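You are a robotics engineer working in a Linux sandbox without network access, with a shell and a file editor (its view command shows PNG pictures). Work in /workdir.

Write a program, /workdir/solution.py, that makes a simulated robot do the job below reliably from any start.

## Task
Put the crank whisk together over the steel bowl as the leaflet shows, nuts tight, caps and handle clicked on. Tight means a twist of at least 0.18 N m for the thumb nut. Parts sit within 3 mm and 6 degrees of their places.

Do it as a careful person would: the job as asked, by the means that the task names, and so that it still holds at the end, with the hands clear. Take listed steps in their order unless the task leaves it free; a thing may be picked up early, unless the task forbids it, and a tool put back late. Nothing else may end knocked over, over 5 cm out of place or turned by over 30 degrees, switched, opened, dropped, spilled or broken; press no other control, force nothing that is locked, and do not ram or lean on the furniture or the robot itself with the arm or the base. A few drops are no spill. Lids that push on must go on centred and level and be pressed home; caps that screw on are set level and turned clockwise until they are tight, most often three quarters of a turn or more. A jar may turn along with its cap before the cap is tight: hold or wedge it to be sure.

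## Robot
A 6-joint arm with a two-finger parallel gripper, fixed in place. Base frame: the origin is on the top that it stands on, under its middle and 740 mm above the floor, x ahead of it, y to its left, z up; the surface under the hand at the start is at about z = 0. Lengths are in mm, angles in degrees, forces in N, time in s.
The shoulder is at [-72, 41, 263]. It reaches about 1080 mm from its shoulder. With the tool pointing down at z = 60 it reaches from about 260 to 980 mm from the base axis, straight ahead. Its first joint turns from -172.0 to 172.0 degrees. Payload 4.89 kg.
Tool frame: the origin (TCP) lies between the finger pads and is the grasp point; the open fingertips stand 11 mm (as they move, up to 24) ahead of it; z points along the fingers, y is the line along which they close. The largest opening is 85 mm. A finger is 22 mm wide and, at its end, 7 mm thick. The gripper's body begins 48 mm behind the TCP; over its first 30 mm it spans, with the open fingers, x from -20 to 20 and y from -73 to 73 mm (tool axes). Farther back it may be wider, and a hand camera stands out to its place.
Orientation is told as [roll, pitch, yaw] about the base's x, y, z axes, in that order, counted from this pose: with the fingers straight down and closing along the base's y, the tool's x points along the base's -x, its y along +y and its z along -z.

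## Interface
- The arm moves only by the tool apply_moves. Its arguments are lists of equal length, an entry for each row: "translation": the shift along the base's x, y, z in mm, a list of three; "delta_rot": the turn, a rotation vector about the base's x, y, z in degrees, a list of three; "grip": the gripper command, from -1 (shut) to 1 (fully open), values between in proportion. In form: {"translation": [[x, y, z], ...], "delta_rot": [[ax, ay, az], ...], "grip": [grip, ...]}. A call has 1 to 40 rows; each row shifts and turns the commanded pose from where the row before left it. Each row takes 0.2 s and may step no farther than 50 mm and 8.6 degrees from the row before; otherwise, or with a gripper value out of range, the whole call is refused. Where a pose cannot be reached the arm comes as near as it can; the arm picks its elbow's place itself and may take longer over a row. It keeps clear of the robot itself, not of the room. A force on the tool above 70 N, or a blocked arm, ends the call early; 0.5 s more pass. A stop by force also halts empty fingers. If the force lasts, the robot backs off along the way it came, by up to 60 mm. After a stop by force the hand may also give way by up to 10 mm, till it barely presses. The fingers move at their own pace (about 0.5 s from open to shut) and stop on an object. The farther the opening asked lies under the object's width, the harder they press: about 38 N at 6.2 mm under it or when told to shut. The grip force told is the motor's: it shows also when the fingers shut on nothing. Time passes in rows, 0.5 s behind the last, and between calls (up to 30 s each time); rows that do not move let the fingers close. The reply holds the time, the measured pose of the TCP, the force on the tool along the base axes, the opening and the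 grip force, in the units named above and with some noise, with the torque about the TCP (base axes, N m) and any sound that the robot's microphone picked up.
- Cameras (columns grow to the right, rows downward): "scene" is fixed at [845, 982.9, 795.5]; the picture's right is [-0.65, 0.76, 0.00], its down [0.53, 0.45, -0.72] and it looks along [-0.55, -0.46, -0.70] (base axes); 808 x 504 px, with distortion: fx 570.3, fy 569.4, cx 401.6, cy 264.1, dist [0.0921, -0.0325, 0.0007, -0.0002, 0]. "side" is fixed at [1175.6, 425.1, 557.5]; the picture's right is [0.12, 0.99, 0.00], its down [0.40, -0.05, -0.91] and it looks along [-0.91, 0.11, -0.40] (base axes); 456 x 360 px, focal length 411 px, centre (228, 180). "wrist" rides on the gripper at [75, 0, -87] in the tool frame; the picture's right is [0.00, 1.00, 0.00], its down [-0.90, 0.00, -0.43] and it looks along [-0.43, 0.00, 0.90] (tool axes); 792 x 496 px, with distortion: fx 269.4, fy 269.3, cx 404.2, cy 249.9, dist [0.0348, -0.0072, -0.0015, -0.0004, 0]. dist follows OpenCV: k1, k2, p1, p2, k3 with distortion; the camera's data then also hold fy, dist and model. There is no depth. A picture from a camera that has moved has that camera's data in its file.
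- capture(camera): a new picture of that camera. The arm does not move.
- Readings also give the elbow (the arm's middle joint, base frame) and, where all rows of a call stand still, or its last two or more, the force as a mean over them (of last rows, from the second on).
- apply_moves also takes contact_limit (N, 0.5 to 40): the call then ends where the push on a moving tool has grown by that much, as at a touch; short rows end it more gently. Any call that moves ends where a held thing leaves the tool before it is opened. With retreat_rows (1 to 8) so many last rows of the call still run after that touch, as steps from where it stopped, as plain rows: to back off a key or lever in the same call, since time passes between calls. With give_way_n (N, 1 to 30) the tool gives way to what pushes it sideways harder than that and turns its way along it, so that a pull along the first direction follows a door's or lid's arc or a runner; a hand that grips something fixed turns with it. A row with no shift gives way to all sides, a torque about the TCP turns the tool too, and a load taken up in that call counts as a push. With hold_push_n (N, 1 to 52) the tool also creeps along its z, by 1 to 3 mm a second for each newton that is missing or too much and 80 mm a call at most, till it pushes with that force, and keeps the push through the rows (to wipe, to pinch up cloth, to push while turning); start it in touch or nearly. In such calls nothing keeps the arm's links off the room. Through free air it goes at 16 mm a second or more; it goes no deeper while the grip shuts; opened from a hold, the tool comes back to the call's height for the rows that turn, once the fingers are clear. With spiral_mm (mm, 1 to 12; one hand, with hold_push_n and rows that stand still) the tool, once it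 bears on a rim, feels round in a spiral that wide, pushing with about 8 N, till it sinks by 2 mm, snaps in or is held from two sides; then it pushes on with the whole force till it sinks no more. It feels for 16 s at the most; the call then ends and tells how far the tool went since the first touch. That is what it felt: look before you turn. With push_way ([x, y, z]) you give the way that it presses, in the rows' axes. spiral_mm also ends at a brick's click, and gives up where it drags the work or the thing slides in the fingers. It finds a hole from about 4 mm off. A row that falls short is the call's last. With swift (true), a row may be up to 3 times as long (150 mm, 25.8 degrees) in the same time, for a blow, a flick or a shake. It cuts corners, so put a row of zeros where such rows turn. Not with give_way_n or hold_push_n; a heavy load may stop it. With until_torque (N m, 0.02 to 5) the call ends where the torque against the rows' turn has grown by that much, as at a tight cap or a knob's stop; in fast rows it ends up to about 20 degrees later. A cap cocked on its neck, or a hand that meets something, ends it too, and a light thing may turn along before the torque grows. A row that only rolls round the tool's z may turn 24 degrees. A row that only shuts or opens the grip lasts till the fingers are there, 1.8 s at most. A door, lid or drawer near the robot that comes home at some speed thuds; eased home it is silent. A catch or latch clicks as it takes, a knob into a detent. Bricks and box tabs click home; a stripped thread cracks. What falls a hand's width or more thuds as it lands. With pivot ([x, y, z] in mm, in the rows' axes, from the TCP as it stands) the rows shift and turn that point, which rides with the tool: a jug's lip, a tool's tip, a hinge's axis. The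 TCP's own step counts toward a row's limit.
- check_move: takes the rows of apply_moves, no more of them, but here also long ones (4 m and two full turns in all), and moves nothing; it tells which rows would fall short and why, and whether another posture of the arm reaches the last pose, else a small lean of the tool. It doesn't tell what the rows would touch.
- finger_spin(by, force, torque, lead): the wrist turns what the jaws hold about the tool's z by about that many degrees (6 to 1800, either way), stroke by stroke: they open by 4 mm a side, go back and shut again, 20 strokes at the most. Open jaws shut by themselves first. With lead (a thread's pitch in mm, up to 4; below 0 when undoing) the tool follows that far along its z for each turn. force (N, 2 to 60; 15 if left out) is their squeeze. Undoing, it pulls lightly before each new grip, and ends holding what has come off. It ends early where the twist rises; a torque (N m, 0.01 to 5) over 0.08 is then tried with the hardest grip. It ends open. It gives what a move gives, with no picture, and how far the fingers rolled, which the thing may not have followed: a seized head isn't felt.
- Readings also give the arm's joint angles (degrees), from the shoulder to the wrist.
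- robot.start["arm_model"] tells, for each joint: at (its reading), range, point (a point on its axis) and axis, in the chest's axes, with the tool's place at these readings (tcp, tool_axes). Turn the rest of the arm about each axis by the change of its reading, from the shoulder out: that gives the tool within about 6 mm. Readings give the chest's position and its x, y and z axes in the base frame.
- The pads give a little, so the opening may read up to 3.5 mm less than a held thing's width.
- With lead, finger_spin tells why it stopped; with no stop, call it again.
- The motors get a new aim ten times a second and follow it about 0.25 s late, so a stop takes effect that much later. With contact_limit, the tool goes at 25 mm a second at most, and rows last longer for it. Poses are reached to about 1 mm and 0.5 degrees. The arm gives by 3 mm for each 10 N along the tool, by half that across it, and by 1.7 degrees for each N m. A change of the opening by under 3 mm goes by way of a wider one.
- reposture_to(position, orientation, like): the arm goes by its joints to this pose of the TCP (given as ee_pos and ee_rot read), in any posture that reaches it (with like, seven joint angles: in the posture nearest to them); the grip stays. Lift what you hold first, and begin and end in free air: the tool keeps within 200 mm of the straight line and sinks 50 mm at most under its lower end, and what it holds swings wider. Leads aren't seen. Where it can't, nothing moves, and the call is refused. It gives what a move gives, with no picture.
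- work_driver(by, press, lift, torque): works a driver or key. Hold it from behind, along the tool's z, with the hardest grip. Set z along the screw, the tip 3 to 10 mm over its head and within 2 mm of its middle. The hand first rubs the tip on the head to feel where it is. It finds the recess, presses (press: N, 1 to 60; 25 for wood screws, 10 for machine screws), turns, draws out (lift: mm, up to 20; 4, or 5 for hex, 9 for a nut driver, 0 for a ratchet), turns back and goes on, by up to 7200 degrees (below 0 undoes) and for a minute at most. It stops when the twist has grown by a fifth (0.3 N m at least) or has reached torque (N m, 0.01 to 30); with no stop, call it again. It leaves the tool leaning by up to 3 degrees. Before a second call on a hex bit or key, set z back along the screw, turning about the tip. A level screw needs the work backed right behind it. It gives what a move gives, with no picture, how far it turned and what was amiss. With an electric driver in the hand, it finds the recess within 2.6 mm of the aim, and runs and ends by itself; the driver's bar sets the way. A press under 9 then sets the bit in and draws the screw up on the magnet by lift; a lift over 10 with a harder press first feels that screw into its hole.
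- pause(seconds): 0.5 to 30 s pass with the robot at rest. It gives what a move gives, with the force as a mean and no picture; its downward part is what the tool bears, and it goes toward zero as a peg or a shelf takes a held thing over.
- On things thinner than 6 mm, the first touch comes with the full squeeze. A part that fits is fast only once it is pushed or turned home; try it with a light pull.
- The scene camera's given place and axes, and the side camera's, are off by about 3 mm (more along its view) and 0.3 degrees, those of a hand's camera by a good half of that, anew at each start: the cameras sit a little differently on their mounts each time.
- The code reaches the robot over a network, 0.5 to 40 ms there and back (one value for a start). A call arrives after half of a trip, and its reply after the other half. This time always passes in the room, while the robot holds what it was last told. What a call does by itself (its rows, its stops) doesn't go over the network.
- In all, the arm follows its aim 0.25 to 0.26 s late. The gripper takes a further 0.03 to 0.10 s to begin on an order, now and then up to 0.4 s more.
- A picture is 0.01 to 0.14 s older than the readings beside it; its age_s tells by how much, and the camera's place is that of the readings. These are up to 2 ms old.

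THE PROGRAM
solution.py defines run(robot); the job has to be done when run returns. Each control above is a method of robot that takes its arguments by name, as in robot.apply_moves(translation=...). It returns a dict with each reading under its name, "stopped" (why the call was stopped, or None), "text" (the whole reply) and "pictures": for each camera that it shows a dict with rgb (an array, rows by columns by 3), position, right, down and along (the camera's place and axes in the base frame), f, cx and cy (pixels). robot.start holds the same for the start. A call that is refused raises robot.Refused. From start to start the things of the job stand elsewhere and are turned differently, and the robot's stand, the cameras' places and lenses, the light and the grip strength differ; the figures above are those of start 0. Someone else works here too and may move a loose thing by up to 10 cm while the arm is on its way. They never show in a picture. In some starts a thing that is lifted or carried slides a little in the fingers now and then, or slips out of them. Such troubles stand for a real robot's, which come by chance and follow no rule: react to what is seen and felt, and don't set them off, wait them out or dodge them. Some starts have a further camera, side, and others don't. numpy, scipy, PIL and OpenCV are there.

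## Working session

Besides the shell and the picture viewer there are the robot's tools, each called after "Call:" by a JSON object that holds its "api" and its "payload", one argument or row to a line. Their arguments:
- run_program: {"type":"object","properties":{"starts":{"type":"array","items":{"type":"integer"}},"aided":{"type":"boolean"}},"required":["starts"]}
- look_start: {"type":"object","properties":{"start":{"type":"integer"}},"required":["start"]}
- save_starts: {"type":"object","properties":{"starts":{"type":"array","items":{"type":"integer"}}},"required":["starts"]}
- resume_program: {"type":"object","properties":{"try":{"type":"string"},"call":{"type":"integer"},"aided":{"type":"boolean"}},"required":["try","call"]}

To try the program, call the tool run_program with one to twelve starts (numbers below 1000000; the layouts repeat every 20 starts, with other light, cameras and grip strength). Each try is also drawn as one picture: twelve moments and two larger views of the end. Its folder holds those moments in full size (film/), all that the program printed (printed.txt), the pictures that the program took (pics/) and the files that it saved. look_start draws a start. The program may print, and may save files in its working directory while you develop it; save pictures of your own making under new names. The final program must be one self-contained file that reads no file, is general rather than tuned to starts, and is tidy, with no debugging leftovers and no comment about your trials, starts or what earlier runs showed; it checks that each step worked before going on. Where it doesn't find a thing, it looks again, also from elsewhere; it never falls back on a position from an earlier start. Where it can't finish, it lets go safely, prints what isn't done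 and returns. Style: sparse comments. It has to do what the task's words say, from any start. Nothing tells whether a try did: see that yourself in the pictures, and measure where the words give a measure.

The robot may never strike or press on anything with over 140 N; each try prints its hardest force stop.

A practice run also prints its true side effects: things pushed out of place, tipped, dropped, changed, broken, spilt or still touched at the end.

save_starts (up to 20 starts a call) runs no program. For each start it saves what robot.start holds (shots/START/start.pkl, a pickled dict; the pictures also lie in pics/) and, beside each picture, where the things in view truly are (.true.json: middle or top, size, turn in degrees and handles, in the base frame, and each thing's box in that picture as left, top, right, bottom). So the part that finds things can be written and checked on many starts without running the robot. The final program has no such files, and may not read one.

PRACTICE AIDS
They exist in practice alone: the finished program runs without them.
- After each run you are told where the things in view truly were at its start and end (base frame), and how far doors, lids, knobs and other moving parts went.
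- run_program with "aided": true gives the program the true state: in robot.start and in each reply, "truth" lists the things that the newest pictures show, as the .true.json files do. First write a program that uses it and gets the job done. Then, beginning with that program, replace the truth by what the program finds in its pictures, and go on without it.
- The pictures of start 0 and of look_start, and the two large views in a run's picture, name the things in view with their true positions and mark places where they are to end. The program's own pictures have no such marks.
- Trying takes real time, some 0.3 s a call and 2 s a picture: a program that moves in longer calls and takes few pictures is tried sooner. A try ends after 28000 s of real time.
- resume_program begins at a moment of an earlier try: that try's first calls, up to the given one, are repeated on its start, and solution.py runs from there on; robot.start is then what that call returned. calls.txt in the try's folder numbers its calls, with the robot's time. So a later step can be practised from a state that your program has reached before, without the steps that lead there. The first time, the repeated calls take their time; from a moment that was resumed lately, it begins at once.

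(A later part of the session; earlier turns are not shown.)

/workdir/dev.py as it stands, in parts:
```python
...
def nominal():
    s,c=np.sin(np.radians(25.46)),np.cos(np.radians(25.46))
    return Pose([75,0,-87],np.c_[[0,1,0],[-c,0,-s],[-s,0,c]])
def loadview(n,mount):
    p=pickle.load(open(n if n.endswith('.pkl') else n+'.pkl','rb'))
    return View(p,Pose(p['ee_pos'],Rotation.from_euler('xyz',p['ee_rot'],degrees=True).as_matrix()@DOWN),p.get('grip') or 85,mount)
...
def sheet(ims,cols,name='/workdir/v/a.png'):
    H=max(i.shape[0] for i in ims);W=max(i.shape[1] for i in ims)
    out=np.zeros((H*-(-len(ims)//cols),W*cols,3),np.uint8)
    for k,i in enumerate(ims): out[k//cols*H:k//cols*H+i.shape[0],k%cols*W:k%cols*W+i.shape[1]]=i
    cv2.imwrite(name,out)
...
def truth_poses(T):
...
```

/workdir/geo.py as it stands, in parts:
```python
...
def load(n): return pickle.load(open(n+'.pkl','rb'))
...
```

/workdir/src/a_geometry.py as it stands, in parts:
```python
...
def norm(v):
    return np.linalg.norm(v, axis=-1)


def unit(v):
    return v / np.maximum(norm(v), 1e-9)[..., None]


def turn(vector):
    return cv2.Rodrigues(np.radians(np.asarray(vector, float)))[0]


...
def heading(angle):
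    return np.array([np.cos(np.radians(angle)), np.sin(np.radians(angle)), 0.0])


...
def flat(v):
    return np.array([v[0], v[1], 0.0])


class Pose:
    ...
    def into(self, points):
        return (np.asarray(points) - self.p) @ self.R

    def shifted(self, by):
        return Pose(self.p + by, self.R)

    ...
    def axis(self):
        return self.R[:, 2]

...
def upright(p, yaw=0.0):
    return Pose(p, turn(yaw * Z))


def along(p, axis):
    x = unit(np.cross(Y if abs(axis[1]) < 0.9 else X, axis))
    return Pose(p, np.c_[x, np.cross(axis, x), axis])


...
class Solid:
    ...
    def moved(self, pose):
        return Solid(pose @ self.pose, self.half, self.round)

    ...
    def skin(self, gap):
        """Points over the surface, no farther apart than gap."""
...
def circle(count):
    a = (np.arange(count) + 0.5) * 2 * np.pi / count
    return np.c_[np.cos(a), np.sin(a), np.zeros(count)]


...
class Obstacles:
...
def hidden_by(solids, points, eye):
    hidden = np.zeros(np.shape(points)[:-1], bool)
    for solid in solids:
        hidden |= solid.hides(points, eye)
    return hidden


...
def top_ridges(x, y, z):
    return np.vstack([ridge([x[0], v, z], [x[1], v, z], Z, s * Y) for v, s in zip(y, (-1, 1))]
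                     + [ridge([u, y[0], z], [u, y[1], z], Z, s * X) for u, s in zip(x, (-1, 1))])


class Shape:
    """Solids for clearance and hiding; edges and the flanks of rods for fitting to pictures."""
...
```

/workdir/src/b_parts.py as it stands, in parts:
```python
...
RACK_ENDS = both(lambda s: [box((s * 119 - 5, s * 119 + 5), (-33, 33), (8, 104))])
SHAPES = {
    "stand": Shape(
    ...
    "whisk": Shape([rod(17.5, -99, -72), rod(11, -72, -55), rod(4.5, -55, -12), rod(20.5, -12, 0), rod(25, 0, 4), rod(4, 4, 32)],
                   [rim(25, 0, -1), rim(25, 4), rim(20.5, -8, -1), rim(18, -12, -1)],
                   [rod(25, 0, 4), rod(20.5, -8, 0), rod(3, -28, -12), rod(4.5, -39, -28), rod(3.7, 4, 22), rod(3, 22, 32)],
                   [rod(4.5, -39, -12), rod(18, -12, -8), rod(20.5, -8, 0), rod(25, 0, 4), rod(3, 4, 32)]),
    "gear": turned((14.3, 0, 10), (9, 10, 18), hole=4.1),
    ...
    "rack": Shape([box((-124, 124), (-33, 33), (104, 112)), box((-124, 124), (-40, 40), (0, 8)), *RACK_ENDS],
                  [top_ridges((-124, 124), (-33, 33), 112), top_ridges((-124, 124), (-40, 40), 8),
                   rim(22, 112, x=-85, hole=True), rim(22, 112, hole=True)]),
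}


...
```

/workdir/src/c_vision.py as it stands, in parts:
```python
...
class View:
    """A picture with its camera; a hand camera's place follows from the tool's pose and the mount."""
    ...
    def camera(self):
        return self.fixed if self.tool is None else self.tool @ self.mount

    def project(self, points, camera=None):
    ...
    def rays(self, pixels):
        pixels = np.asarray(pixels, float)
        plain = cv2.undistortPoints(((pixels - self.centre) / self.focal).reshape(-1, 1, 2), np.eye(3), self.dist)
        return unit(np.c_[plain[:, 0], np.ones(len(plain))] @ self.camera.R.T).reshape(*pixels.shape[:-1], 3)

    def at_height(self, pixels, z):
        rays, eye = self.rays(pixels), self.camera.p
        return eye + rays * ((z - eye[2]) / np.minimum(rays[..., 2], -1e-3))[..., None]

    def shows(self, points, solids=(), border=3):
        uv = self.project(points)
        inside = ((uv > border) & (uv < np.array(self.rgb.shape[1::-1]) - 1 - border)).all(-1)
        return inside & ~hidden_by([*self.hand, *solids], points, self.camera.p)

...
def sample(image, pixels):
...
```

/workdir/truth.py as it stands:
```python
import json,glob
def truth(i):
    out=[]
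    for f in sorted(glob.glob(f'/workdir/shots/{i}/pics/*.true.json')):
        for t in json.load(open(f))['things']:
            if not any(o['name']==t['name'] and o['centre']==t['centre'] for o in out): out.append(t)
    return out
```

View /workdir/v/a.png

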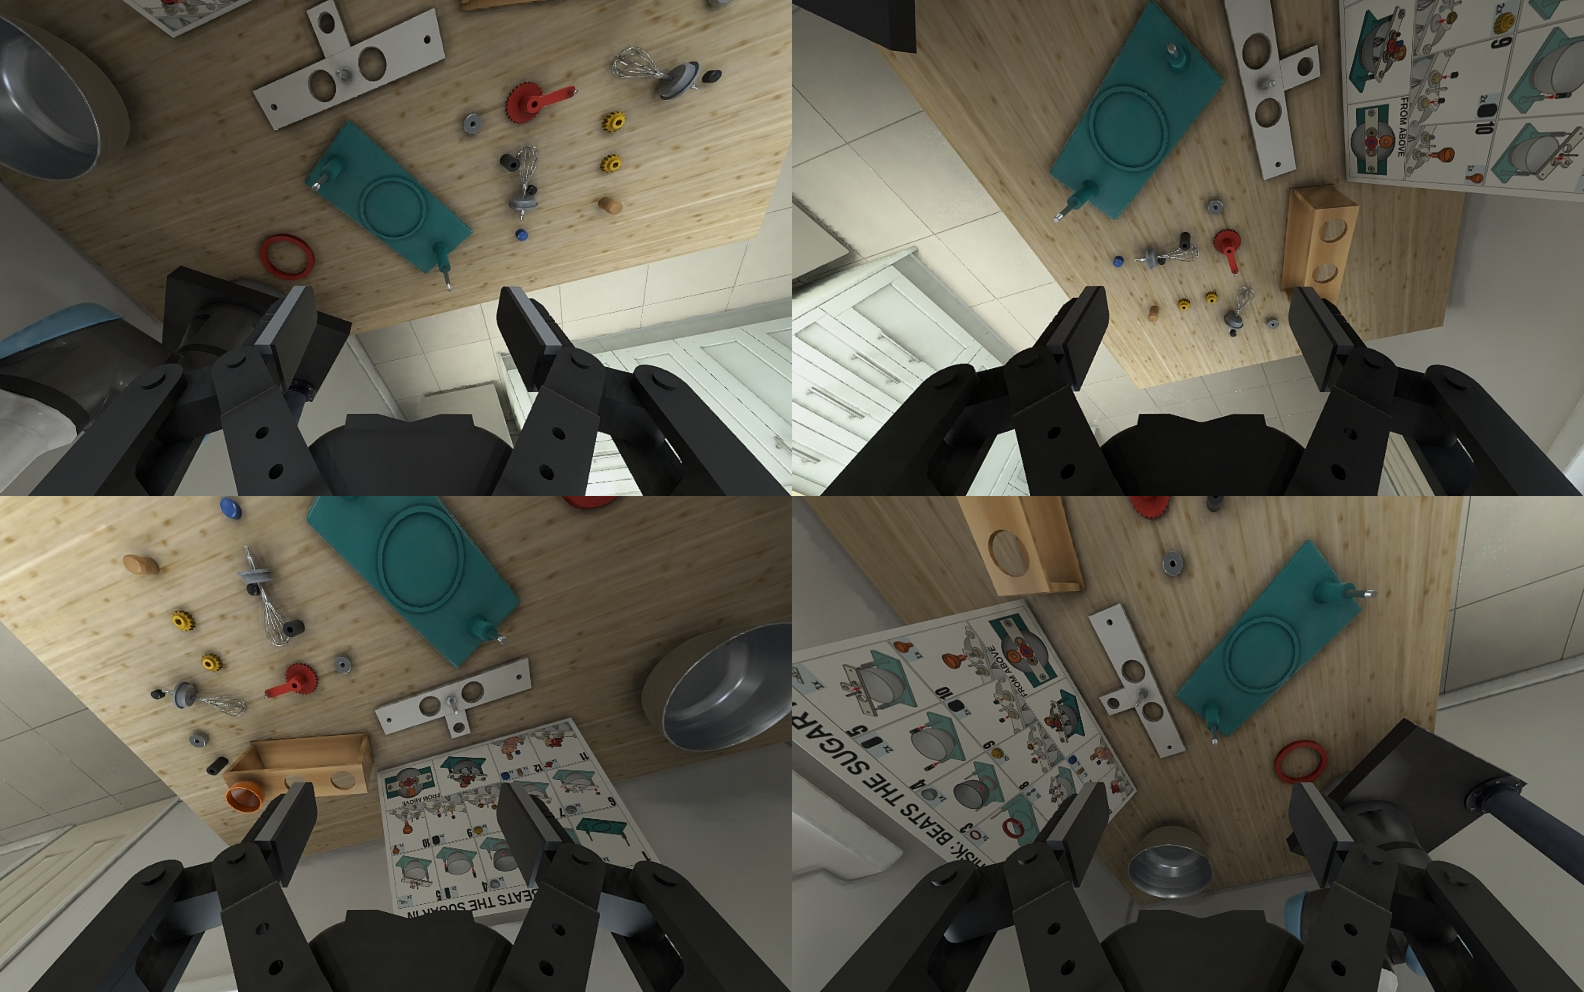

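```bash
cd /workdir; python -c "
from truth import truth
for i in range(20):
  print(i,[(t['centre'],t['tilt'],t['yaw']) for t in truth(i) if t['name']=='wire whisk'])
"; python - <<'E'
from dev import *
from truth import truth
ims=[]
for i in (0,6,8,1):
    c=np.mean([t['centre'] for t in truth(i) if t['name']=='wire whisk'],0)
    vs=[loadview(f'runs/018_start{i}/a{k}',nominal()) for k in range(4)]
    for t in [t for t in truth(i) if t['name']=='wire whisk']:
        c=np.array(t['centre']); v=[v for v in vs if v.shows(c[None],border=45)[0]]
        if not v: continue
        v=v[0]; u=v.project(c).astype(int)
        ims.append(cv2.resize(v.rgb[max(u[1]-55,0):u[1]+55,max(u[0]-55,0):u[0]+55,::-1].copy(),None,fx=3,fy=3,interpolation=cv2.INTER_CUBIC))
sheet(ims,4)
E
```

```text
0 [([290.0, 931.0, 64.0], 17, 105.0), ([279.0, 566.0, 22.0], 85, -30.0)]
1 [([801.0, 324.0, 22.0], 85, -142.0), ([798.0, 219.0, 22.0], 85, -115.0)]
2 [([597.0, -169.0, 22.0], 85, 148.0), ([850.0, -284.0, 26.0], 80, 9.0)]
3 [([875.0, -319.0, 22.0], 85, -57.0), ([786.0, -429.0, 22.0], 85, 149.0)]
4 [([903.0, -66.0, 22.0], 85, -51.0), ([438.0, -349.0, 22.0], 85, 31.0)]
5 [([562.0, -386.0, 22.0], 86, -54.0), ([778.0, -452.0, 22.0], 85, 176.0)]
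6 [([623.0, -479.0, 22.0], 85, -45.0), ([780.0, -172.0, 64.0], 17, -43.0)]
7 [([982.0, -312.0, 22.0], 85, 41.0), ([906.0, -243.0, 25.0], 80, 160.0)]
8 [([655.0, 454.0, 78.0], 0, 0.0), ([844.0, 205.0, 22.0], 85, 149.0)]
9 [([835.0, 393.0, 23.0], 86, -84.0), ([741.0, 89.0, 22.0], 85, 4.0)]
10 [([804.0, 214.0, 22.0], 85, -85.0), ([709.0, 7.0, 22.0], 85, 150.0)]
11 [([187.0, -521.0, 22.0], 85, 29.0), ([373.0, -775.0, 22.0], 85, -66.0)]
12 [([675.0, 484.0, 22.0], 85, -64.0), ([649.0, 79.0, 22.0], 85, 9.0)]
13 [([570.0, 257.0, 22.0], 86, 111.0), ([364.0, 21.0, 22.0], 85, -93.0)]
14 [([916.0, 136.0, 22.0], 85, 17.0), ([646.0, -12.0, 22.0], 85, -158.0)]
15 [([311.0, -721.0, 22.0], 85, -175.0), ([257.0, -843.0, 22.0], 85, -5.0)]
16 [([98.0, 656.0, 62.0], 26, -160.0), ([307.0, 772.0, 22.0], 85, 134.0)]
17 [([809.0, 342.0, 26.0], 82, 133.0), ([683.0, -62.0, 23.0], 86, 123.0)]
18 [([863.0, 191.0, 22.0], 85, -8.0), ([826.0, 233.0, 22.0], 85, 175.0)]
19 [([910.0, 361.0, 22.0], 85, -64.0), ([778.0, 279.0, 22.0], 85, 18.0)]
```

View /workdir/v/a.png

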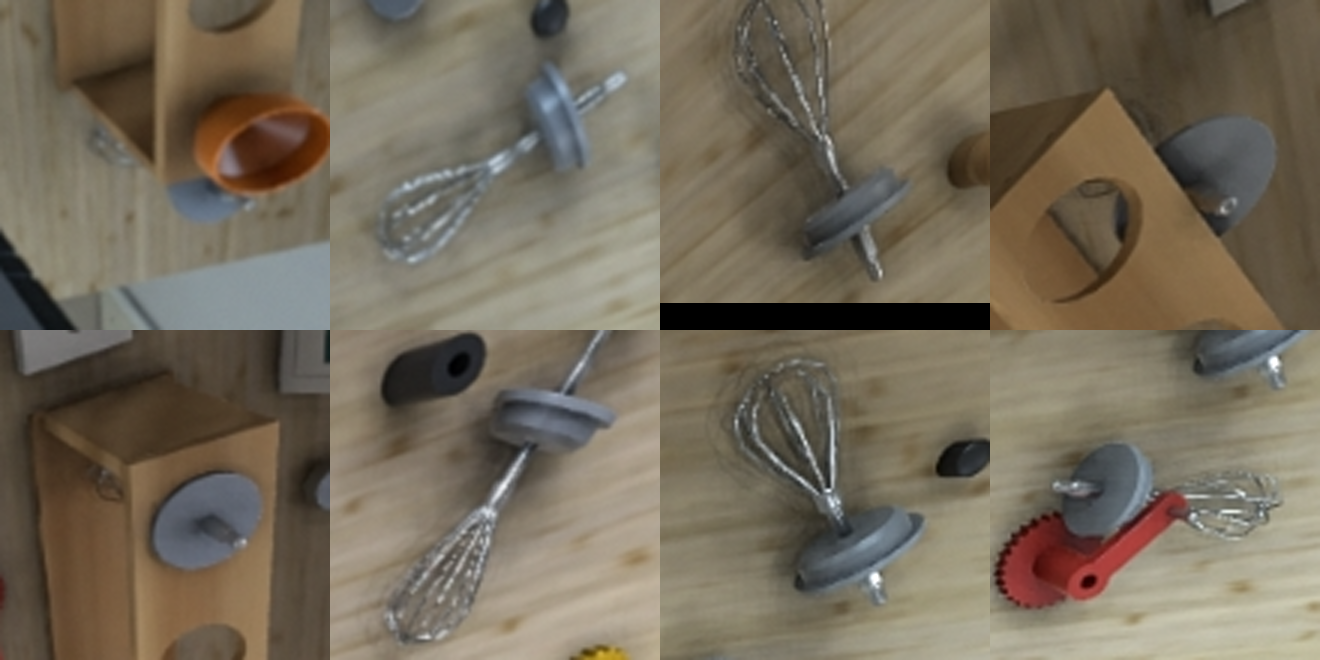

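```bash
cd /workdir
cat > t4.py <<'E'
from dev import *
UNSEEN,WOOD,BEECH,TEAL,BLUE,RED,ORANGE,YELLOW,PALE,DARK,OTHER=range(11)
def tints(rgb):
    r,g,b=np.log(cv2.GaussianBlur(rgb.astype(np.float32),(0,0),0.6)+6).transpose(2,0,1)
    return np.dstack([r-g,b-g,g])
def labels(rgb,ref):
    a,b,l=(tints(rgb)-ref).transpose(2,0,1)
    wood=(np.abs(a)<.055)&(np.abs(b+.01)<.09)
    small=lambda x:cv2.resize(x.astype(np.float32),None,fx=1/8,fy=1/8,interpolation=cv2.INTER_AREA)
    blur=lambda x:cv2.GaussianBlur(small(x),(0,0),4)+0.02*cv2.GaussianBlur(small(x),(0,0),25)
    light=cv2.resize(blur(l*wood)/(blur(wood)+1e-5),l.shape[::-1])
    grey=(b>.09)&(a<-.04)
    return np.select([(b>.48)&(a<-.25),a<-.45,(a>.6)&(b>-.12),a>.32,b<-.42,(l-light<-.5)&(b>.06),grey,(a>.065)&(b<-.06),wood],[BLUE,TEAL,RED,ORANGE,YELLOW,DARK,PALE,BEECH,WOOD],OTHER).astype(np.uint8)
PAL=np.array([[255,0,255],[120,170,200],[40,90,140],[140,140,0],[255,0,0],[0,0,255],[0,130,255],[0,255,255],[220,220,220],[0,0,0],[120,200,120]],np.uint8)
def woodref(views,c):
    G=np.array([[x,y,0] for x in range(-300,300,13) for y in range(-300,300,13)])+c
    s=np.vstack([sample(tints(v.rgb),v.project(G[v.shows(G)])) for v in views])
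    s=s[s[:,0]-s[:,1]>0.12]; m=np.median(s,0); return np.array([m[0],m[1],0],np.float32)
def start(i):
    st=pickle.load(open(f'shots/{i}/start.pkl','rb')); cam=View(st['pictures']['scene']).camera
    return st,cam.p-cam.axis*cam.p[2]/cam.axis[2]
if __name__=='__main__':
    ims=[]
    for i,k in ((0,1),(6,0)):
        st,c=start(i); V=[loadview(f'runs/018_start{i}/a{k}',nominal()) for k in range(4)]
        ref=woodref(V,c); ims+=[V[k].rgb[...,::-1],PAL[labels(V[k].rgb,ref)]]
    v=View(st['pictures']['scene']); ims+=[v.rgb[...,::-1],PAL[labels(v.rgb,woodref([v],c))]]
    sheet(ims,2)
E
python t4.py
```

```text
(no output)
```

View /workdir/v/a.png

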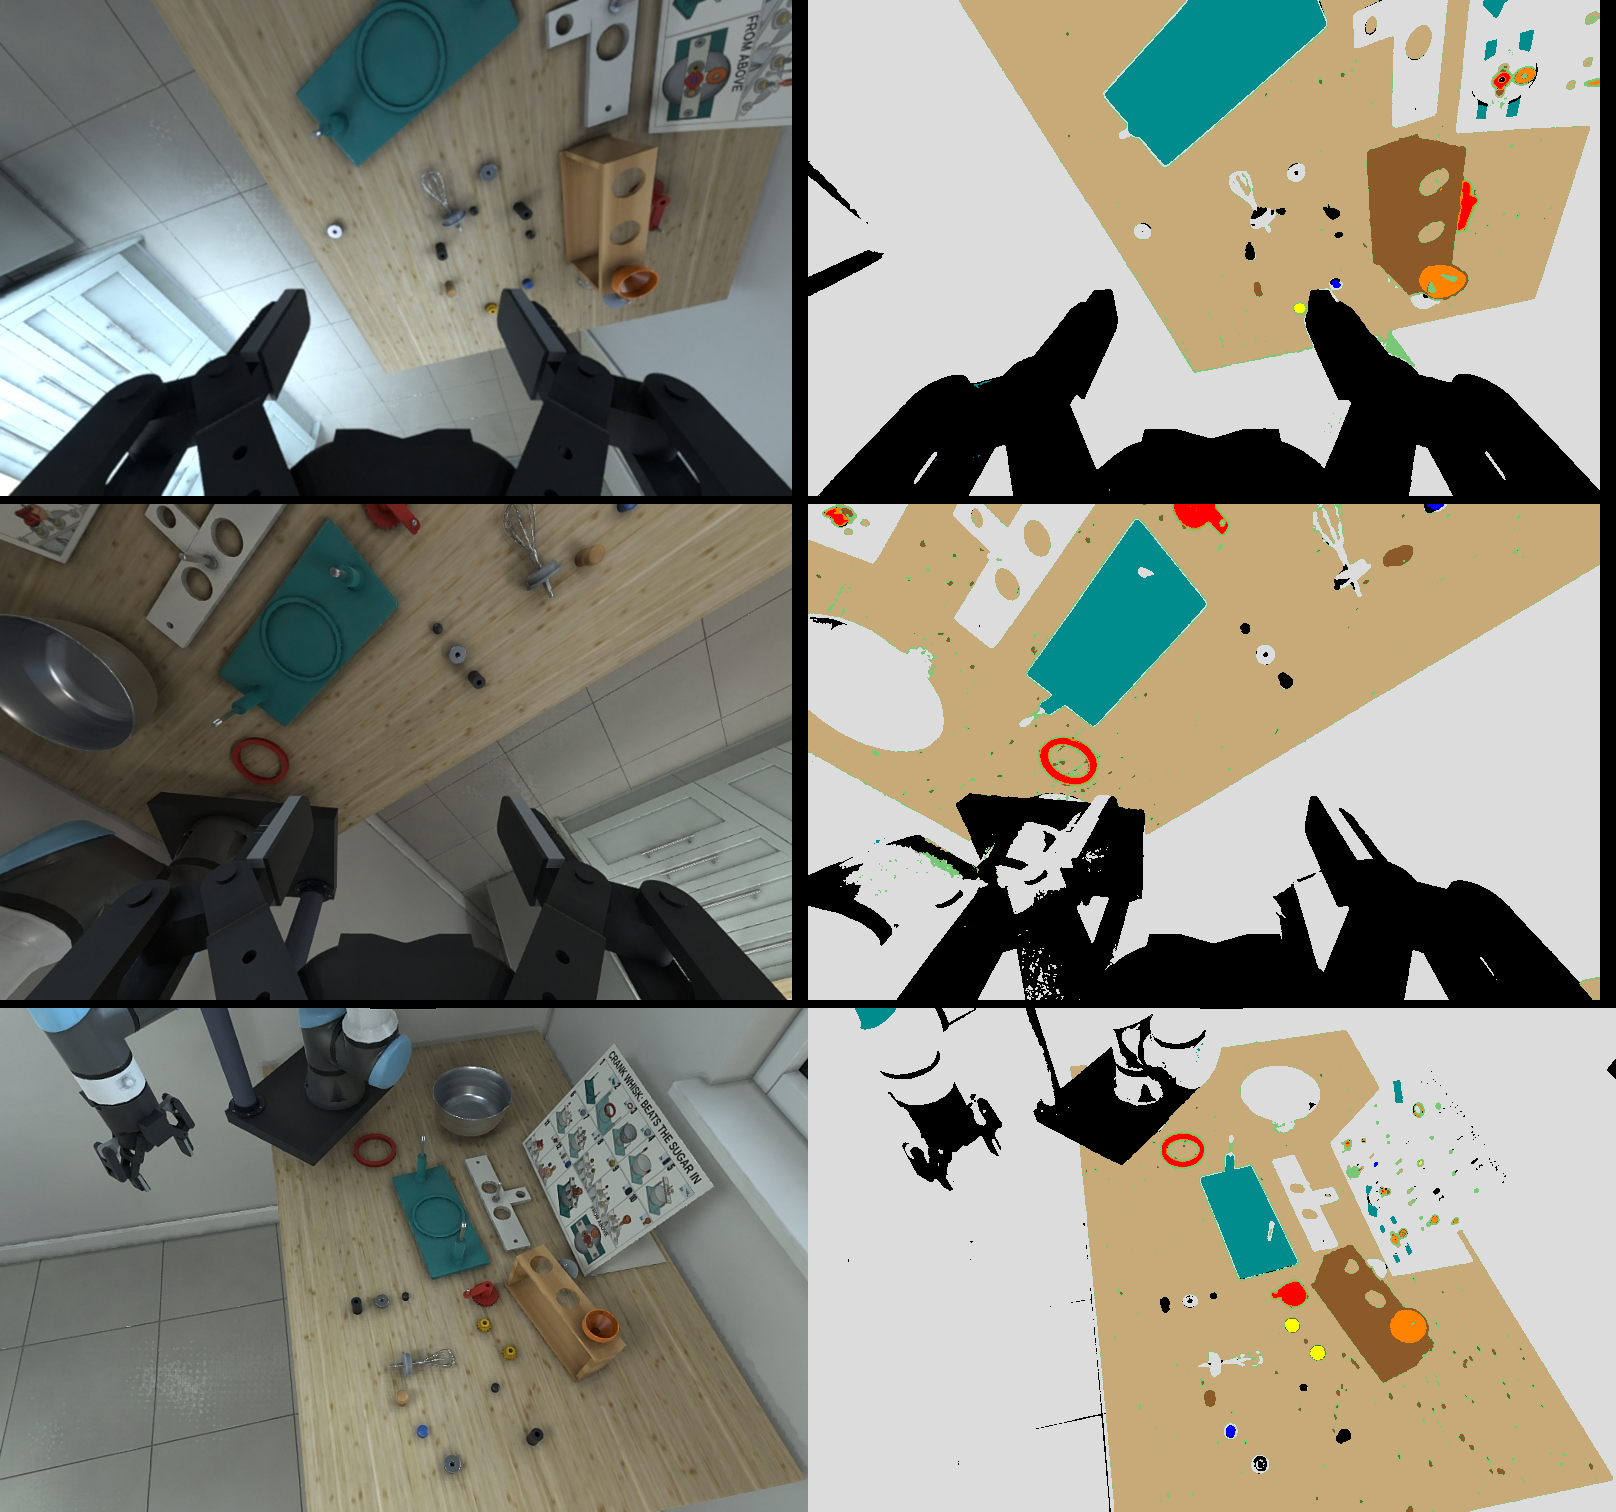

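```bash
cd /workdir; python - <<'E'
from t4 import *
st,c=start(6); v=View(st['pictures']['scene'])
a,b,r=v.at_height(np.array([[523,134],[582,268],[665,257.]]),1); print(a,b,r,norm(a-b),norm(r-b))
x=unit(b-a); y=np.cross(Z,x); print(x,y)
for uv,o in(([616,36],a),([714,178],b)):
    d=v.rays(np.array([uv],float))[0]; t=(o-v.camera.p)@x/(d@x); p=v.camera.p+t*d-o; print(p@x,p@y,p[2])
    for z in (250,260,270): p=v.at_height(np.array([uv],float),z)[0]-o; print('  ',z,p@x,p@y)
E
```

```text
[519.64 199.91   1.  ] [ 812.16 -105.33    1.  ] [952.62  20.42   1.  ] 422.77844792343194 188.52358568915704
[ 0.69 -0.72  0.  ] [ 0.72  0.69 -0.  ]
4.469574466483209e-15 152.86226635156646 257.4307030827887
   250 -10.952300321906355 160.76865030614593
   260 2.038668775636064 151.39056656041365
   270 15.029637873178318 142.01248281468153
-3.5362871696379025e-14 153.14641323114265 264.4018595802736
   250 -10.769550627965975 167.74274483993227
   260 -3.7771802769472185 158.26575179716738
   270 3.2151900740715487 148.78875875440235
```

```bash
cd /workdir; python - <<'E'
import re
p='src/b_parts.py'; s=open(p).read()
s=s.replace('''                  [top_ridges((-124, 124), (-33, 33), 112), top_ridges((-124, 124), (-40, 40), 8),
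                   rim(22, 112, x=-85, hole=True), rim(22, 112, hole=True)]),
}
''','''                  [top_ridges((-124, 124), (-33, 33), 112), top_ridges((-124, 124), (-40, 40), 8)]),
    "leaflet": Shape([box((-211, 211), (0, 302), (-4, 0)).moved(SHEET), box((-211, 211), (0, 190), (0, 3))],
                     [SHEET.out(top_ridges((-211, 211), (0, 302), 0))]),
}


class Thing:
    def __init__(self, kind, pose, score=1.0):
        self.kind, self.pose, self.score, self.shape = kind, pose, score, SHAPES[kind]

    @property
    def solids(self):
        return [solid.moved(self.pose) for solid in self.shape.solids]

    @property
    def cover(self):
        return [solid.moved(self.pose) for solid in self.shape.cover]
''')
s=s.replace('''SHAPES = {''','''SHEET = Pose(ZERO, turn(59.5 * X))
SHAPES = {''')
s=s.replace("rim(18, -12, -1)]","rim(16.5, -12, -1)]").replace("rod(3, -28, -12), rod(4.5, -39, -28), rod(3.7, 4, 22)","rod(2.6, -28, -12), rod(3.6, -39, -28), rod(3.7, 4, 22)").replace("[rod(4.5, -39, -12), rod(18, -12, -8)","[rod(2.6, -39, -12), rod(16.5, -12, -8)")
open(p,'w').write(s)
E
cat > src/d_finding.py <<'E'


# ---------------------------------------------------------------- finding things by their colours

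UNSEEN, WOOD, BEECH, TEAL, BLUE, RED, ORANGE, YELLOW, PALE, DARK, OTHER = range(11)


def tints(rgb):
    r, g, b = np.log(cv2.GaussianBlur(rgb.astype(np.float32), (0, 0), 0.6) + 6).transpose(2, 0, 1)
    return np.dstack([r - g, b - g, g])


def table_tint(views, middle):
    """The table's colour as this camera renders it."""
    points = middle + sheet_of((-300, 300), (-300, 300), 0, 13)
    seen = np.vstack([sample(tints(view.rgb), view.project(points[view.shows(points)])) for view in views])
    warmth = seen[:, 0] - seen[:, 1]
    return np.median(seen[warmth >= np.percentile(warmth, 45)], axis=0) * np.float32([1, 1, 0])


def label_colours(view, tint):
    """Gives each pixel of the view a colour name, judged against the table's colour and brightness."""
    a, b, light = (tints(view.rgb) - tint).transpose(2, 0, 1)
    wood = (np.abs(a) < 0.055) & (np.abs(b + 0.01) < 0.09)

    def spread(image):
        small = cv2.resize(image.astype(np.float32), None, fx=0.125, fy=0.125, interpolation=cv2.INTER_AREA)
        return cv2.GaussianBlur(small, (0, 0), 4) + 0.02 * cv2.GaussianBlur(small, (0, 0), 25)

    shade = light - cv2.resize((spread(light * wood) + 1e-5 * np.median(light)) / (spread(wood) + 1e-5), light.shape[::-1])
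    tests = {BLUE: (b > 0.48) & (a < -0.25), TEAL: a < -0.45, RED: (a > 0.6) & (b > -0.12), ORANGE: a > 0.32, YELLOW: b < -0.42,
             DARK: (shade < -0.5) & (b > 0.06), PALE: (b > 0.09) & (a < -0.04), BEECH: (a > 0.065) & (b < -0.06), WOOD: wood}
    view.labels = np.select(list(tests.values()), list(tests), OTHER).astype(np.uint8)
    height, width = light.shape
    pixels = np.dstack(np.meshgrid(np.arange(1.5, width, 4), np.arange(1.5, height, 4)))
    hand = hidden_by(view.hand, view.camera.p + 400 * view.rays(pixels), view.camera.p).astype(np.uint8)
    view.labels[cv2.resize(cv2.dilate(hand, np.ones((3, 3))), (width, height)) > 0] = UNSEEN
    return view


def sheet_of(x, y, z, gap):
    return np.array([[u, v, z] for u in np.linspace(*x, int(np.ptp(x) / gap) + 2) for v in np.linspace(*y, int(np.ptp(y) / gap) + 2)])


def frame_of(x, y, z):
    points = sheet_of((-x, x), (-y, y), z, 30)
    return points[(np.abs(points[:, :2]) > [x - 1, y - 1]).any(1)]


def hoops(*sizes):
    return np.vstack([radius * circle(int(np.clip(radius, 3, 16))) + z * Z for radius, z in sizes])


def spins(step, period=360):
    return [upright(ZERO, yaw) for yaw in np.arange(0, period, step)]


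def whisk_height(tilt):
    """How high the flange of a whisk is whose wires rest on the table."""
    return 81.5 * np.cos(np.radians(tilt)) + 17.5


def whisk_rests():
    return [upright(112 * Z)] + [along(whisk_height(tilt) * Z, turn(tilt * heading(yaw)) @ Z)
                                 for tilt, step in ((85, 12), (55, 30), (20, 45)) for yaw in range(0, 360, step)]


class Looks:
    """A thing's colours, points in it that show them, points round it that do not, and the ways it may rest."""

    def __init__(self, colours, inner, outer, rests=(Pose(),), stride=1):
        self.colours = tuple(float(colours.get(label, 0)) for label in range(OTHER + 1))
        self.inner, self.outer, self.rests, self.stride = np.vstack(inner), np.vstack(outer), rests, stride


GREY, BLACK, PRINT = {PALE: 1, DARK: 1}, {DARK: 1, PALE: 0.3}, {label: 1 for label in range(TEAL, OTHER + 1)}
LOOKS = {
    "leaflet": Looks(PRINT, [SHEET.out(sheet_of((-201, 201), (7, 63), 0, 50)), sheet_of((-201, 201), (40, 160), 0, 402)],
                     [sheet_of((-200, 200), (-11, -11), 0, 50), sheet_of((-226, 226), (10, 130), 0, 460)], spins(3), 3),
    "stand": Looks({TEAL: 1}, [frame_of(147, 62, 18)], [frame_of(166, 81, 18)], spins(3, 180), 2),
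    "rack": Looks({BEECH: 1}, [frame_of(117, 27, 108), frame_of(117, 33, 6)], [frame_of(135, 44, 108), frame_of(135, 51, 6)],
                  spins(4, 180), 2),
    "bowl": Looks(GREY, [hoops((92, 102), (50, 102), (60, 30))], [hoops((108, 102), (115, 102), (95, 0))], stride=2),
    "bridge": Looks({PALE: 1}, [frame_of(140, 24, 12), sheet_of((-15, 15), (38, 78), 12, 18)],
                    [frame_of(157, 39, 12)[lambda_free], sheet_of((-42, 42), (-8, 8), 6, 90), sheet_of((-30, 30), (55, 75), 12, 70)],
                    spins(4), 2),
    "funnel": Looks({ORANGE: 1, RED: 0.7}, [hoops((23, 60), (22, 54), (12, 42))], [hoops((36, 60), (36, 54))], [Pose(84 * Z)]),
    "ring": Looks({RED: 1}, [hoops((50, 6))], [hoops((34, 6), (66, 6))]),
    "crank": Looks({RED: 1}, [hoops((22, 6)), [[0, 0, 24]], sheet_of((16, 52), (-3, 3), 42, 8)],
                   [hoops((37, 6)), sheet_of((36, 56), (-14, 14), 42, 30)], spins(10)),
    "whisk": Looks(GREY, [hoops((21, 2), (16, -5)), np.outer([24, 15, -20, -32, -42, -52, -62, -72, -82, -92], Z)],
                   [hoops((33, 2), (17, 16), (17, -26))], whisk_rests()),
    "spacer": Looks(BLACK, [hoops((7, 6), (7, 18), (7, 36))], [hoops((18, 18), (18, 36))]),
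    "nut": Looks({PALE: 1, DARK: 0.5}, [hoops((11, 12), (10, 6))], [hoops((21, 12))]),
    "gear": Looks({YELLOW: 1}, [hoops((10, 6), (7, 12))], [hoops((21, 6))]),
    "cap": Looks(BLACK, [hoops((4.5, 6), (4.5, 12))], [hoops((14, 12))]),
    "handle": Looks({BEECH: 1}, [hoops((7, 6), (7, 18), (7, 30))], [hoops((18, 18), (18, 30))]),
    "blue cap": Looks({BLUE: 1}, [hoops((6, 6), (6, 12))], [hoops((17, 12))]),
}


def silhouette(view, solids):
    mask = np.zeros(view.labels.shape, np.uint8)
    for solid in solids:
        points = solid.skin(max(solid.half[:2].max() / 2, 5))
        points = points[view.camera.into(points)[:, 2] > 20]
        if len(points) > 2:
            cv2.fillConvexPoly(mask, cv2.convexHull(view.project(points).round().astype(np.int32)), 1)
    return cv2.dilate(mask, np.ones((5, 5))) > 0


class Search:
    """Gathers the colours of several views on level slices of the space round a place."""
    PITCH, LAYER, MARGIN = 3.0, 6, 96

    def __init__(self, views, middle, span, known=()):
        self.views, self.labels = views, [view.labels.copy() for view in views]
        self.count = 8 * int(np.ceil(span / self.PITCH / 4))
        self.corner = flat(middle) - (self.count - 1) / 2 * self.PITCH * (X + Y)
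        self.known, self.slices, self.sums = [], {}, {}
        for view, labels in zip(views, self.labels):
            labels[silhouette(view, [MOUNT_PLATE, BASE_COLUMN]) & (labels != WOOD) & (labels != RED)] = UNSEEN
        for thing in known:
            self.explain(thing)

    def explain(self, thing):
        """Takes the pixels that a known thing accounts for out of the evidence."""
        own = np.array(LOOKS[thing.kind].colours) > 0
        for view, labels in zip(self.views, self.labels):
            labels[silhouette(view, thing.solids) & (own[labels] | (labels == OTHER))] = UNSEEN
        self.known.append(thing)
        self.sums = {}

    def evidence(self, colours, layer):
        """For each cell of a slice: the weight of the views that show these colours there, and of all that show it."""
        size = (self.count, self.count)
        if layer not in self.slices:
            steps = np.arange(1.5, self.count, 4) * self.PITCH
            points = self.corner + np.dstack([*np.meshgrid(steps, steps), np.full((len(steps),) * 2, layer * self.LAYER)])
            self.slices[layer] = [np.dstack([view.project(points), view.focal[0] / norm(points - view.camera.p)]).astype(np.float32)
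                                  for view in self.views]
        if (colours, layer) not in self.sums:
            total = np.zeros((2, *size), np.float32)
            for coarse, labels in zip(self.slices[layer], self.labels):
                u, v, weight = cv2.split(cv2.resize(coarse, size))
                shown = cv2.remap(labels, u, v, cv2.INTER_NEAREST)
                total += weight * np.float32([colours, np.arange(OTHER + 1) > 0])[:, shown]
            self.sums[colours, layer] = np.pad(total, ((0, 0), *[(self.MARGIN, self.MARGIN)] * 2))
        return self.sums[colours, layer]

    def mean(self, looks, points):
        points = points[points[:, 2] > -3]
        cells = np.rint(points / [self.PITCH, self.PITCH, self.LAYER]).astype(int) + [self.MARGIN, self.MARGIN, 0]
        return sum(self.evidence(looks.colours, k)[:, j:j + self.count:looks.stride, i:i + self.count:looks.stride]
                   for i, j, k in cells) / len(cells)

    def candidates(self, kind, least=0.25, most=5):
        """The places that look most like this kind of thing, best first."""
        looks, scores = LOOKS[kind], []
        for rest in looks.rests:
            inner, outer = self.mean(looks, rest.out(looks.inner)), self.mean(looks, rest.out(looks.outer))
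            scores.append(inner[0] / (inner[1] + 0.12) * (1 - (outer[0] + 0.06) / (outer[1] + 0.12)))
        best, which = np.max(scores, axis=0), np.argmax(scores, axis=0)
        taken, found = Obstacles([solid for thing in self.known for solid in thing.cover]), []
        while best.max() > least and len(found) < most:
            j, i = np.unravel_index(best.argmax(), best.shape)
            pose = looks.rests[which[j, i]].shifted(self.corner + self.PITCH * looks.stride * np.array([i, j, 0]))
            if taken.gap(pose.out(looks.inner.mean(0))[None]) > 1:
                found.append(Thing(kind, pose, float(best[j, i])))
            cv2.circle(best, (int(i), int(j)), int(max(norm(looks.inner[:, :2]).max(), 15) / self.PITCH / looks.stride) + 1, 0, -1)
        return found

    def table(self):
        """The corners of the table top."""
        wood, seen = self.evidence(tuple(float(label == WOOD) for label in range(OTHER + 1)), 0)
        mask = cv2.morphologyEx((wood > 0.5 * seen + 0.05).astype(np.uint8), cv2.MORPH_OPEN, np.ones((9, 9)))
        cells = np.argwhere(mask)[:, ::-1] - self.MARGIN
        return self.corner + self.PITCH * np.c_[cells, np.zeros(len(cells))]
E
python - <<'E'
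p='/workdir/src/d_finding.py'; s=open(p).read()
s=s.replace("frame_of(157, 39, 12)[lambda_free]","frame_of(157, 39, 12)")
open(p,'w').write(s)
p='/workdir/src/b_parts.py'; s=open(p).read()
s=s.replace("[SHEET.out(top_ridges((-211, 211), (0, 302), 0))]","[top_ridges((-211, 211), (0, 302), 0) @ SHEET.R.T]")
open(p,'w').write(s)
E
cat > t5.py <<'E'
from dev import *
from truth import truth
import time
COUNT={'leaflet':1,'stand':1,'rack':1,'bowl':1,'bridge':1,'funnel':1,'ring':1,'crank':1,'gear':2,'blue cap':1,'handle':1,'whisk':2,'spacer':2,'nut':2,'cap':2}
def views(i):
    st=pickle.load(open(f'shots/{i}/start.pkl','rb')); cam=View(st['pictures']['scene']).camera; c=cam.p-cam.axis*cam.p[2]/cam.axis[2]
    V=[loadview(f'runs/018_start{i}/a{k}',nominal()) for k in range(4)]; t=table_tint(V,c); V=[label_colours(v,t) for v in V]
    for n in ('scene','side'):
        if n in st['pictures']: v=View(st['pictures'][n]); V.append(label_colours(v,table_tint([v],c)))
    return V,c
def err(th,T):
    ps=[P for k,P in T if k==th.kind]
    if not ps: return -1
    p=th.pose.out([0,0,-33.5]) if th.kind=='whisk' else th.pose.p
    return min(norm(P.p-p) for P in ps)
if __name__=='__main__':
  for i in map(int,sys.argv[1:]):
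    t0=time.process_time(); V,c=views(i); T=truth_poses(truth(i)); S=Search(V,c,720); out=[]
    for k,n in COUNT.items():
        for j in range(n):
            C=S.candidates(k,0.15,2)
            if not C: out.append(f'{k}:-'); break
            S.explain(C[0]); e=err(C[0],T)
            out.append(f'{k}:{C[0].score:.2f}'+(f'/{e:.0f}' if e>=0 else '')+(f'({C[1].score:.2f})' if len(C)>1 and j==n-1 else '')+('!!!' if e>15 else ''))
    print(i,f'{time.process_time()-t0:.0f}s',' '.join(out))
    pickle.dump([(t.kind,t.pose.p,t.pose.R) for t in S.known],open(f'/tmp/k{i}.pkl','wb'))
E
(python t5.py 0 1 2 3 4 > /tmp/o1 & python t5.py 5 6 7 8 9 > /tmp/o2; wait); cat /tmp/o1 /tmp/o2
```

```text
0 23s leaflet:0.74(0.70) stand:0.90/1(0.44) rack:0.57(0.35) bowl:0.55/1(0.38) bridge:0.74/4(0.44) funnel:0.47/7(0.39) ring:0.84/4(0.29) crank:0.65/6(0.39) gear:0.81/3 gear:0.54/5(0.25) blue cap:0.86(0.17) handle:0.72(0.32) whisk:0.59/3 whisk:0.48/113(0.48)!!! spacer:0.72/1 spacer:0.41/270(0.40)!!! nut:0.82/2 nut:0.73/1(0.49) cap:0.88/2 cap:0.80/3(0.47)
1 23s leaflet:0.76(0.70) stand:0.85/3(0.42) rack:0.53(0.40) bowl:0.53/3(0.39) bridge:0.79/3(0.48) funnel:0.58/1(0.43) ring:0.72/2(0.27) crank:0.76/5(0.37) gear:0.88/1 gear:0.76/7(0.35) blue cap:0.79 handle:0.74(0.39) whisk:0.52/404!!! whisk:0.52/2(0.48) spacer:0.65/1 spacer:0.63/0(0.46) nut:0.85/2 nut:0.47/288(0.45)!!! cap:0.84/2 cap:0.78/2(0.50)
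2 22s leaflet:0.82(0.77) stand:0.88/5(0.44) rack:0.62(0.36) bowl:0.50/7(0.43) bridge:0.78/2(0.46) funnel:0.49/6(0.41) ring:0.76/6(0.27) crank:0.82/3(0.39) gear:0.87/2 gear:0.85/3(0.33) blue cap:0.82(0.24) handle:0.68(0.40) whisk:0.56/4 whisk:0.55/591(0.51)!!! spacer:0.76/1 spacer:0.63/1(0.40) nut:0.64/2 nut:0.64/1(0.47) cap:0.78/1 cap:0.72/1(0.45)
3 24s leaflet:0.77(0.73) stand:0.84/4(0.40) rack:0.46(0.34) bowl:0.51/8(0.38) bridge:0.75/4(0.47) funnel:0.64/5(0.44) ring:0.87/2(0.28) crank:0.62/3(0.28) gear:0.85/4 gear:0.83/2(0.22) blue cap:0.70(0.17) handle:0.75(0.32) whisk:0.55/7 whisk:0.53/4(0.51) spacer:0.74/3 spacer:0.68/2(0.54) nut:0.84/4 nut:0.72/2(0.49) cap:0.81/2 cap:0.80/2(0.42)
4 22s leaflet:0.81(0.72) stand:0.84/5(0.41) rack:0.52(0.34) bowl:0.51/6(0.38) bridge:0.79/5(0.50) funnel:0.61/3(0.43) ring:0.80/2(0.22) crank:0.72/6(0.32) gear:0.91/1 gear:0.78/4(0.25) blue cap:0.88 handle:0.54(0.43) whisk:0.56/3 whisk:0.53/261(0.52)!!! spacer:0.60/5 spacer:0.57/0(0.46) nut:0.94/2 nut:0.84/2(0.42) cap:0.87/1 cap:0.52/552(0.44)!!!
5 23s leaflet:0.81(0.74) stand:0.88/4(0.42) rack:0.48(0.30) bowl:0.56/4(0.45) bridge:0.80/4(0.45) funnel:0.54/3(0.44) ring:0.69/2(0.29) crank:0.81/1(0.38) gear:0.90/4 gear:0.87/3(0.29) blue cap:0.79(0.19) handle:0.68(0.53) whisk:0.57/6 whisk:0.51/4(0.50) spacer:0.59/4 spacer:0.53/5(0.47) nut:0.77/4 nut:0.65/7(0.49) cap:0.84/3 cap:0.73/2(0.48)
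6 23s leaflet:0.80(0.78) stand:0.87/7(0.43) rack:0.56(0.35) bowl:0.61/1(0.39) bridge:0.76/6(0.47) funnel:0.61/5(0.40) ring:0.88/1(0.29) crank:0.80/3(0.34) gear:0.91/0 gear:0.89/1(0.30) blue cap:0.87(0.25) handle:0.75(0.42) whisk:0.65/2 whisk:0.52/271(0.52)!!! spacer:0.81/1 spacer:0.68/2(0.55) nut:0.87/1 nut:0.60/2(0.46) cap:0.90/1 cap:0.82/0(0.43)
7 23s leaflet:0.71(0.68) stand:0.70/6(0.35) rack:0.46(0.32) bowl:0.53/2(0.40) bridge:0.69/5(0.44) funnel:0.68/2(0.45) ring:0.70/1(0.35) crank:0.67/1(0.30) gear:0.79/3 gear:0.76/2(0.34) blue cap:0.54(0.16) handle:0.69(0.30) whisk:0.50/544!!! whisk:0.48/7(0.46) spacer:0.58/5 spacer:0.47/275(0.37)!!! nut:0.75/2 nut:0.71/3(0.42) cap:0.67/4 cap:0.58/5(0.44)
8 23s leaflet:0.71(0.71) stand:0.83/2(0.40) rack:0.47(0.29) bowl:0.45/2(0.41) bridge:0.77/5(0.57) funnel:0.64/3(0.38) ring:0.82/4(0.25) crank:0.83/1(0.37) gear:0.90/1 gear:0.89/2(0.26) blue cap:0.86(0.20) handle:0.64(0.41) whisk:0.57/5 whisk:0.54/255(0.54)!!! spacer:0.70/2 spacer:0.66/3(0.54) nut:0.83/4 nut:0.81/7(0.43) cap:0.84/1 cap:0.81/4(0.46)
9 23s leaflet:0.74(0.74) stand:0.75/4(0.37) rack:0.53(0.36) bowl:0.58/1(0.39) bridge:0.77/4(0.45) funnel:0.60/4(0.41) ring:0.82/4(0.29) crank:0.80/1(0.39) gear:0.79/2 gear:0.78/2(0.23) blue cap:0.78(0.24) handle:0.73(0.27) whisk:0.62/3 whisk:0.53/431(0.53)!!! spacer:0.81/2 spacer:0.66/1(0.45) nut:0.69/2 nut:0.64/1(0.43) cap:0.82/3 cap:0.81/2(0.50)
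```

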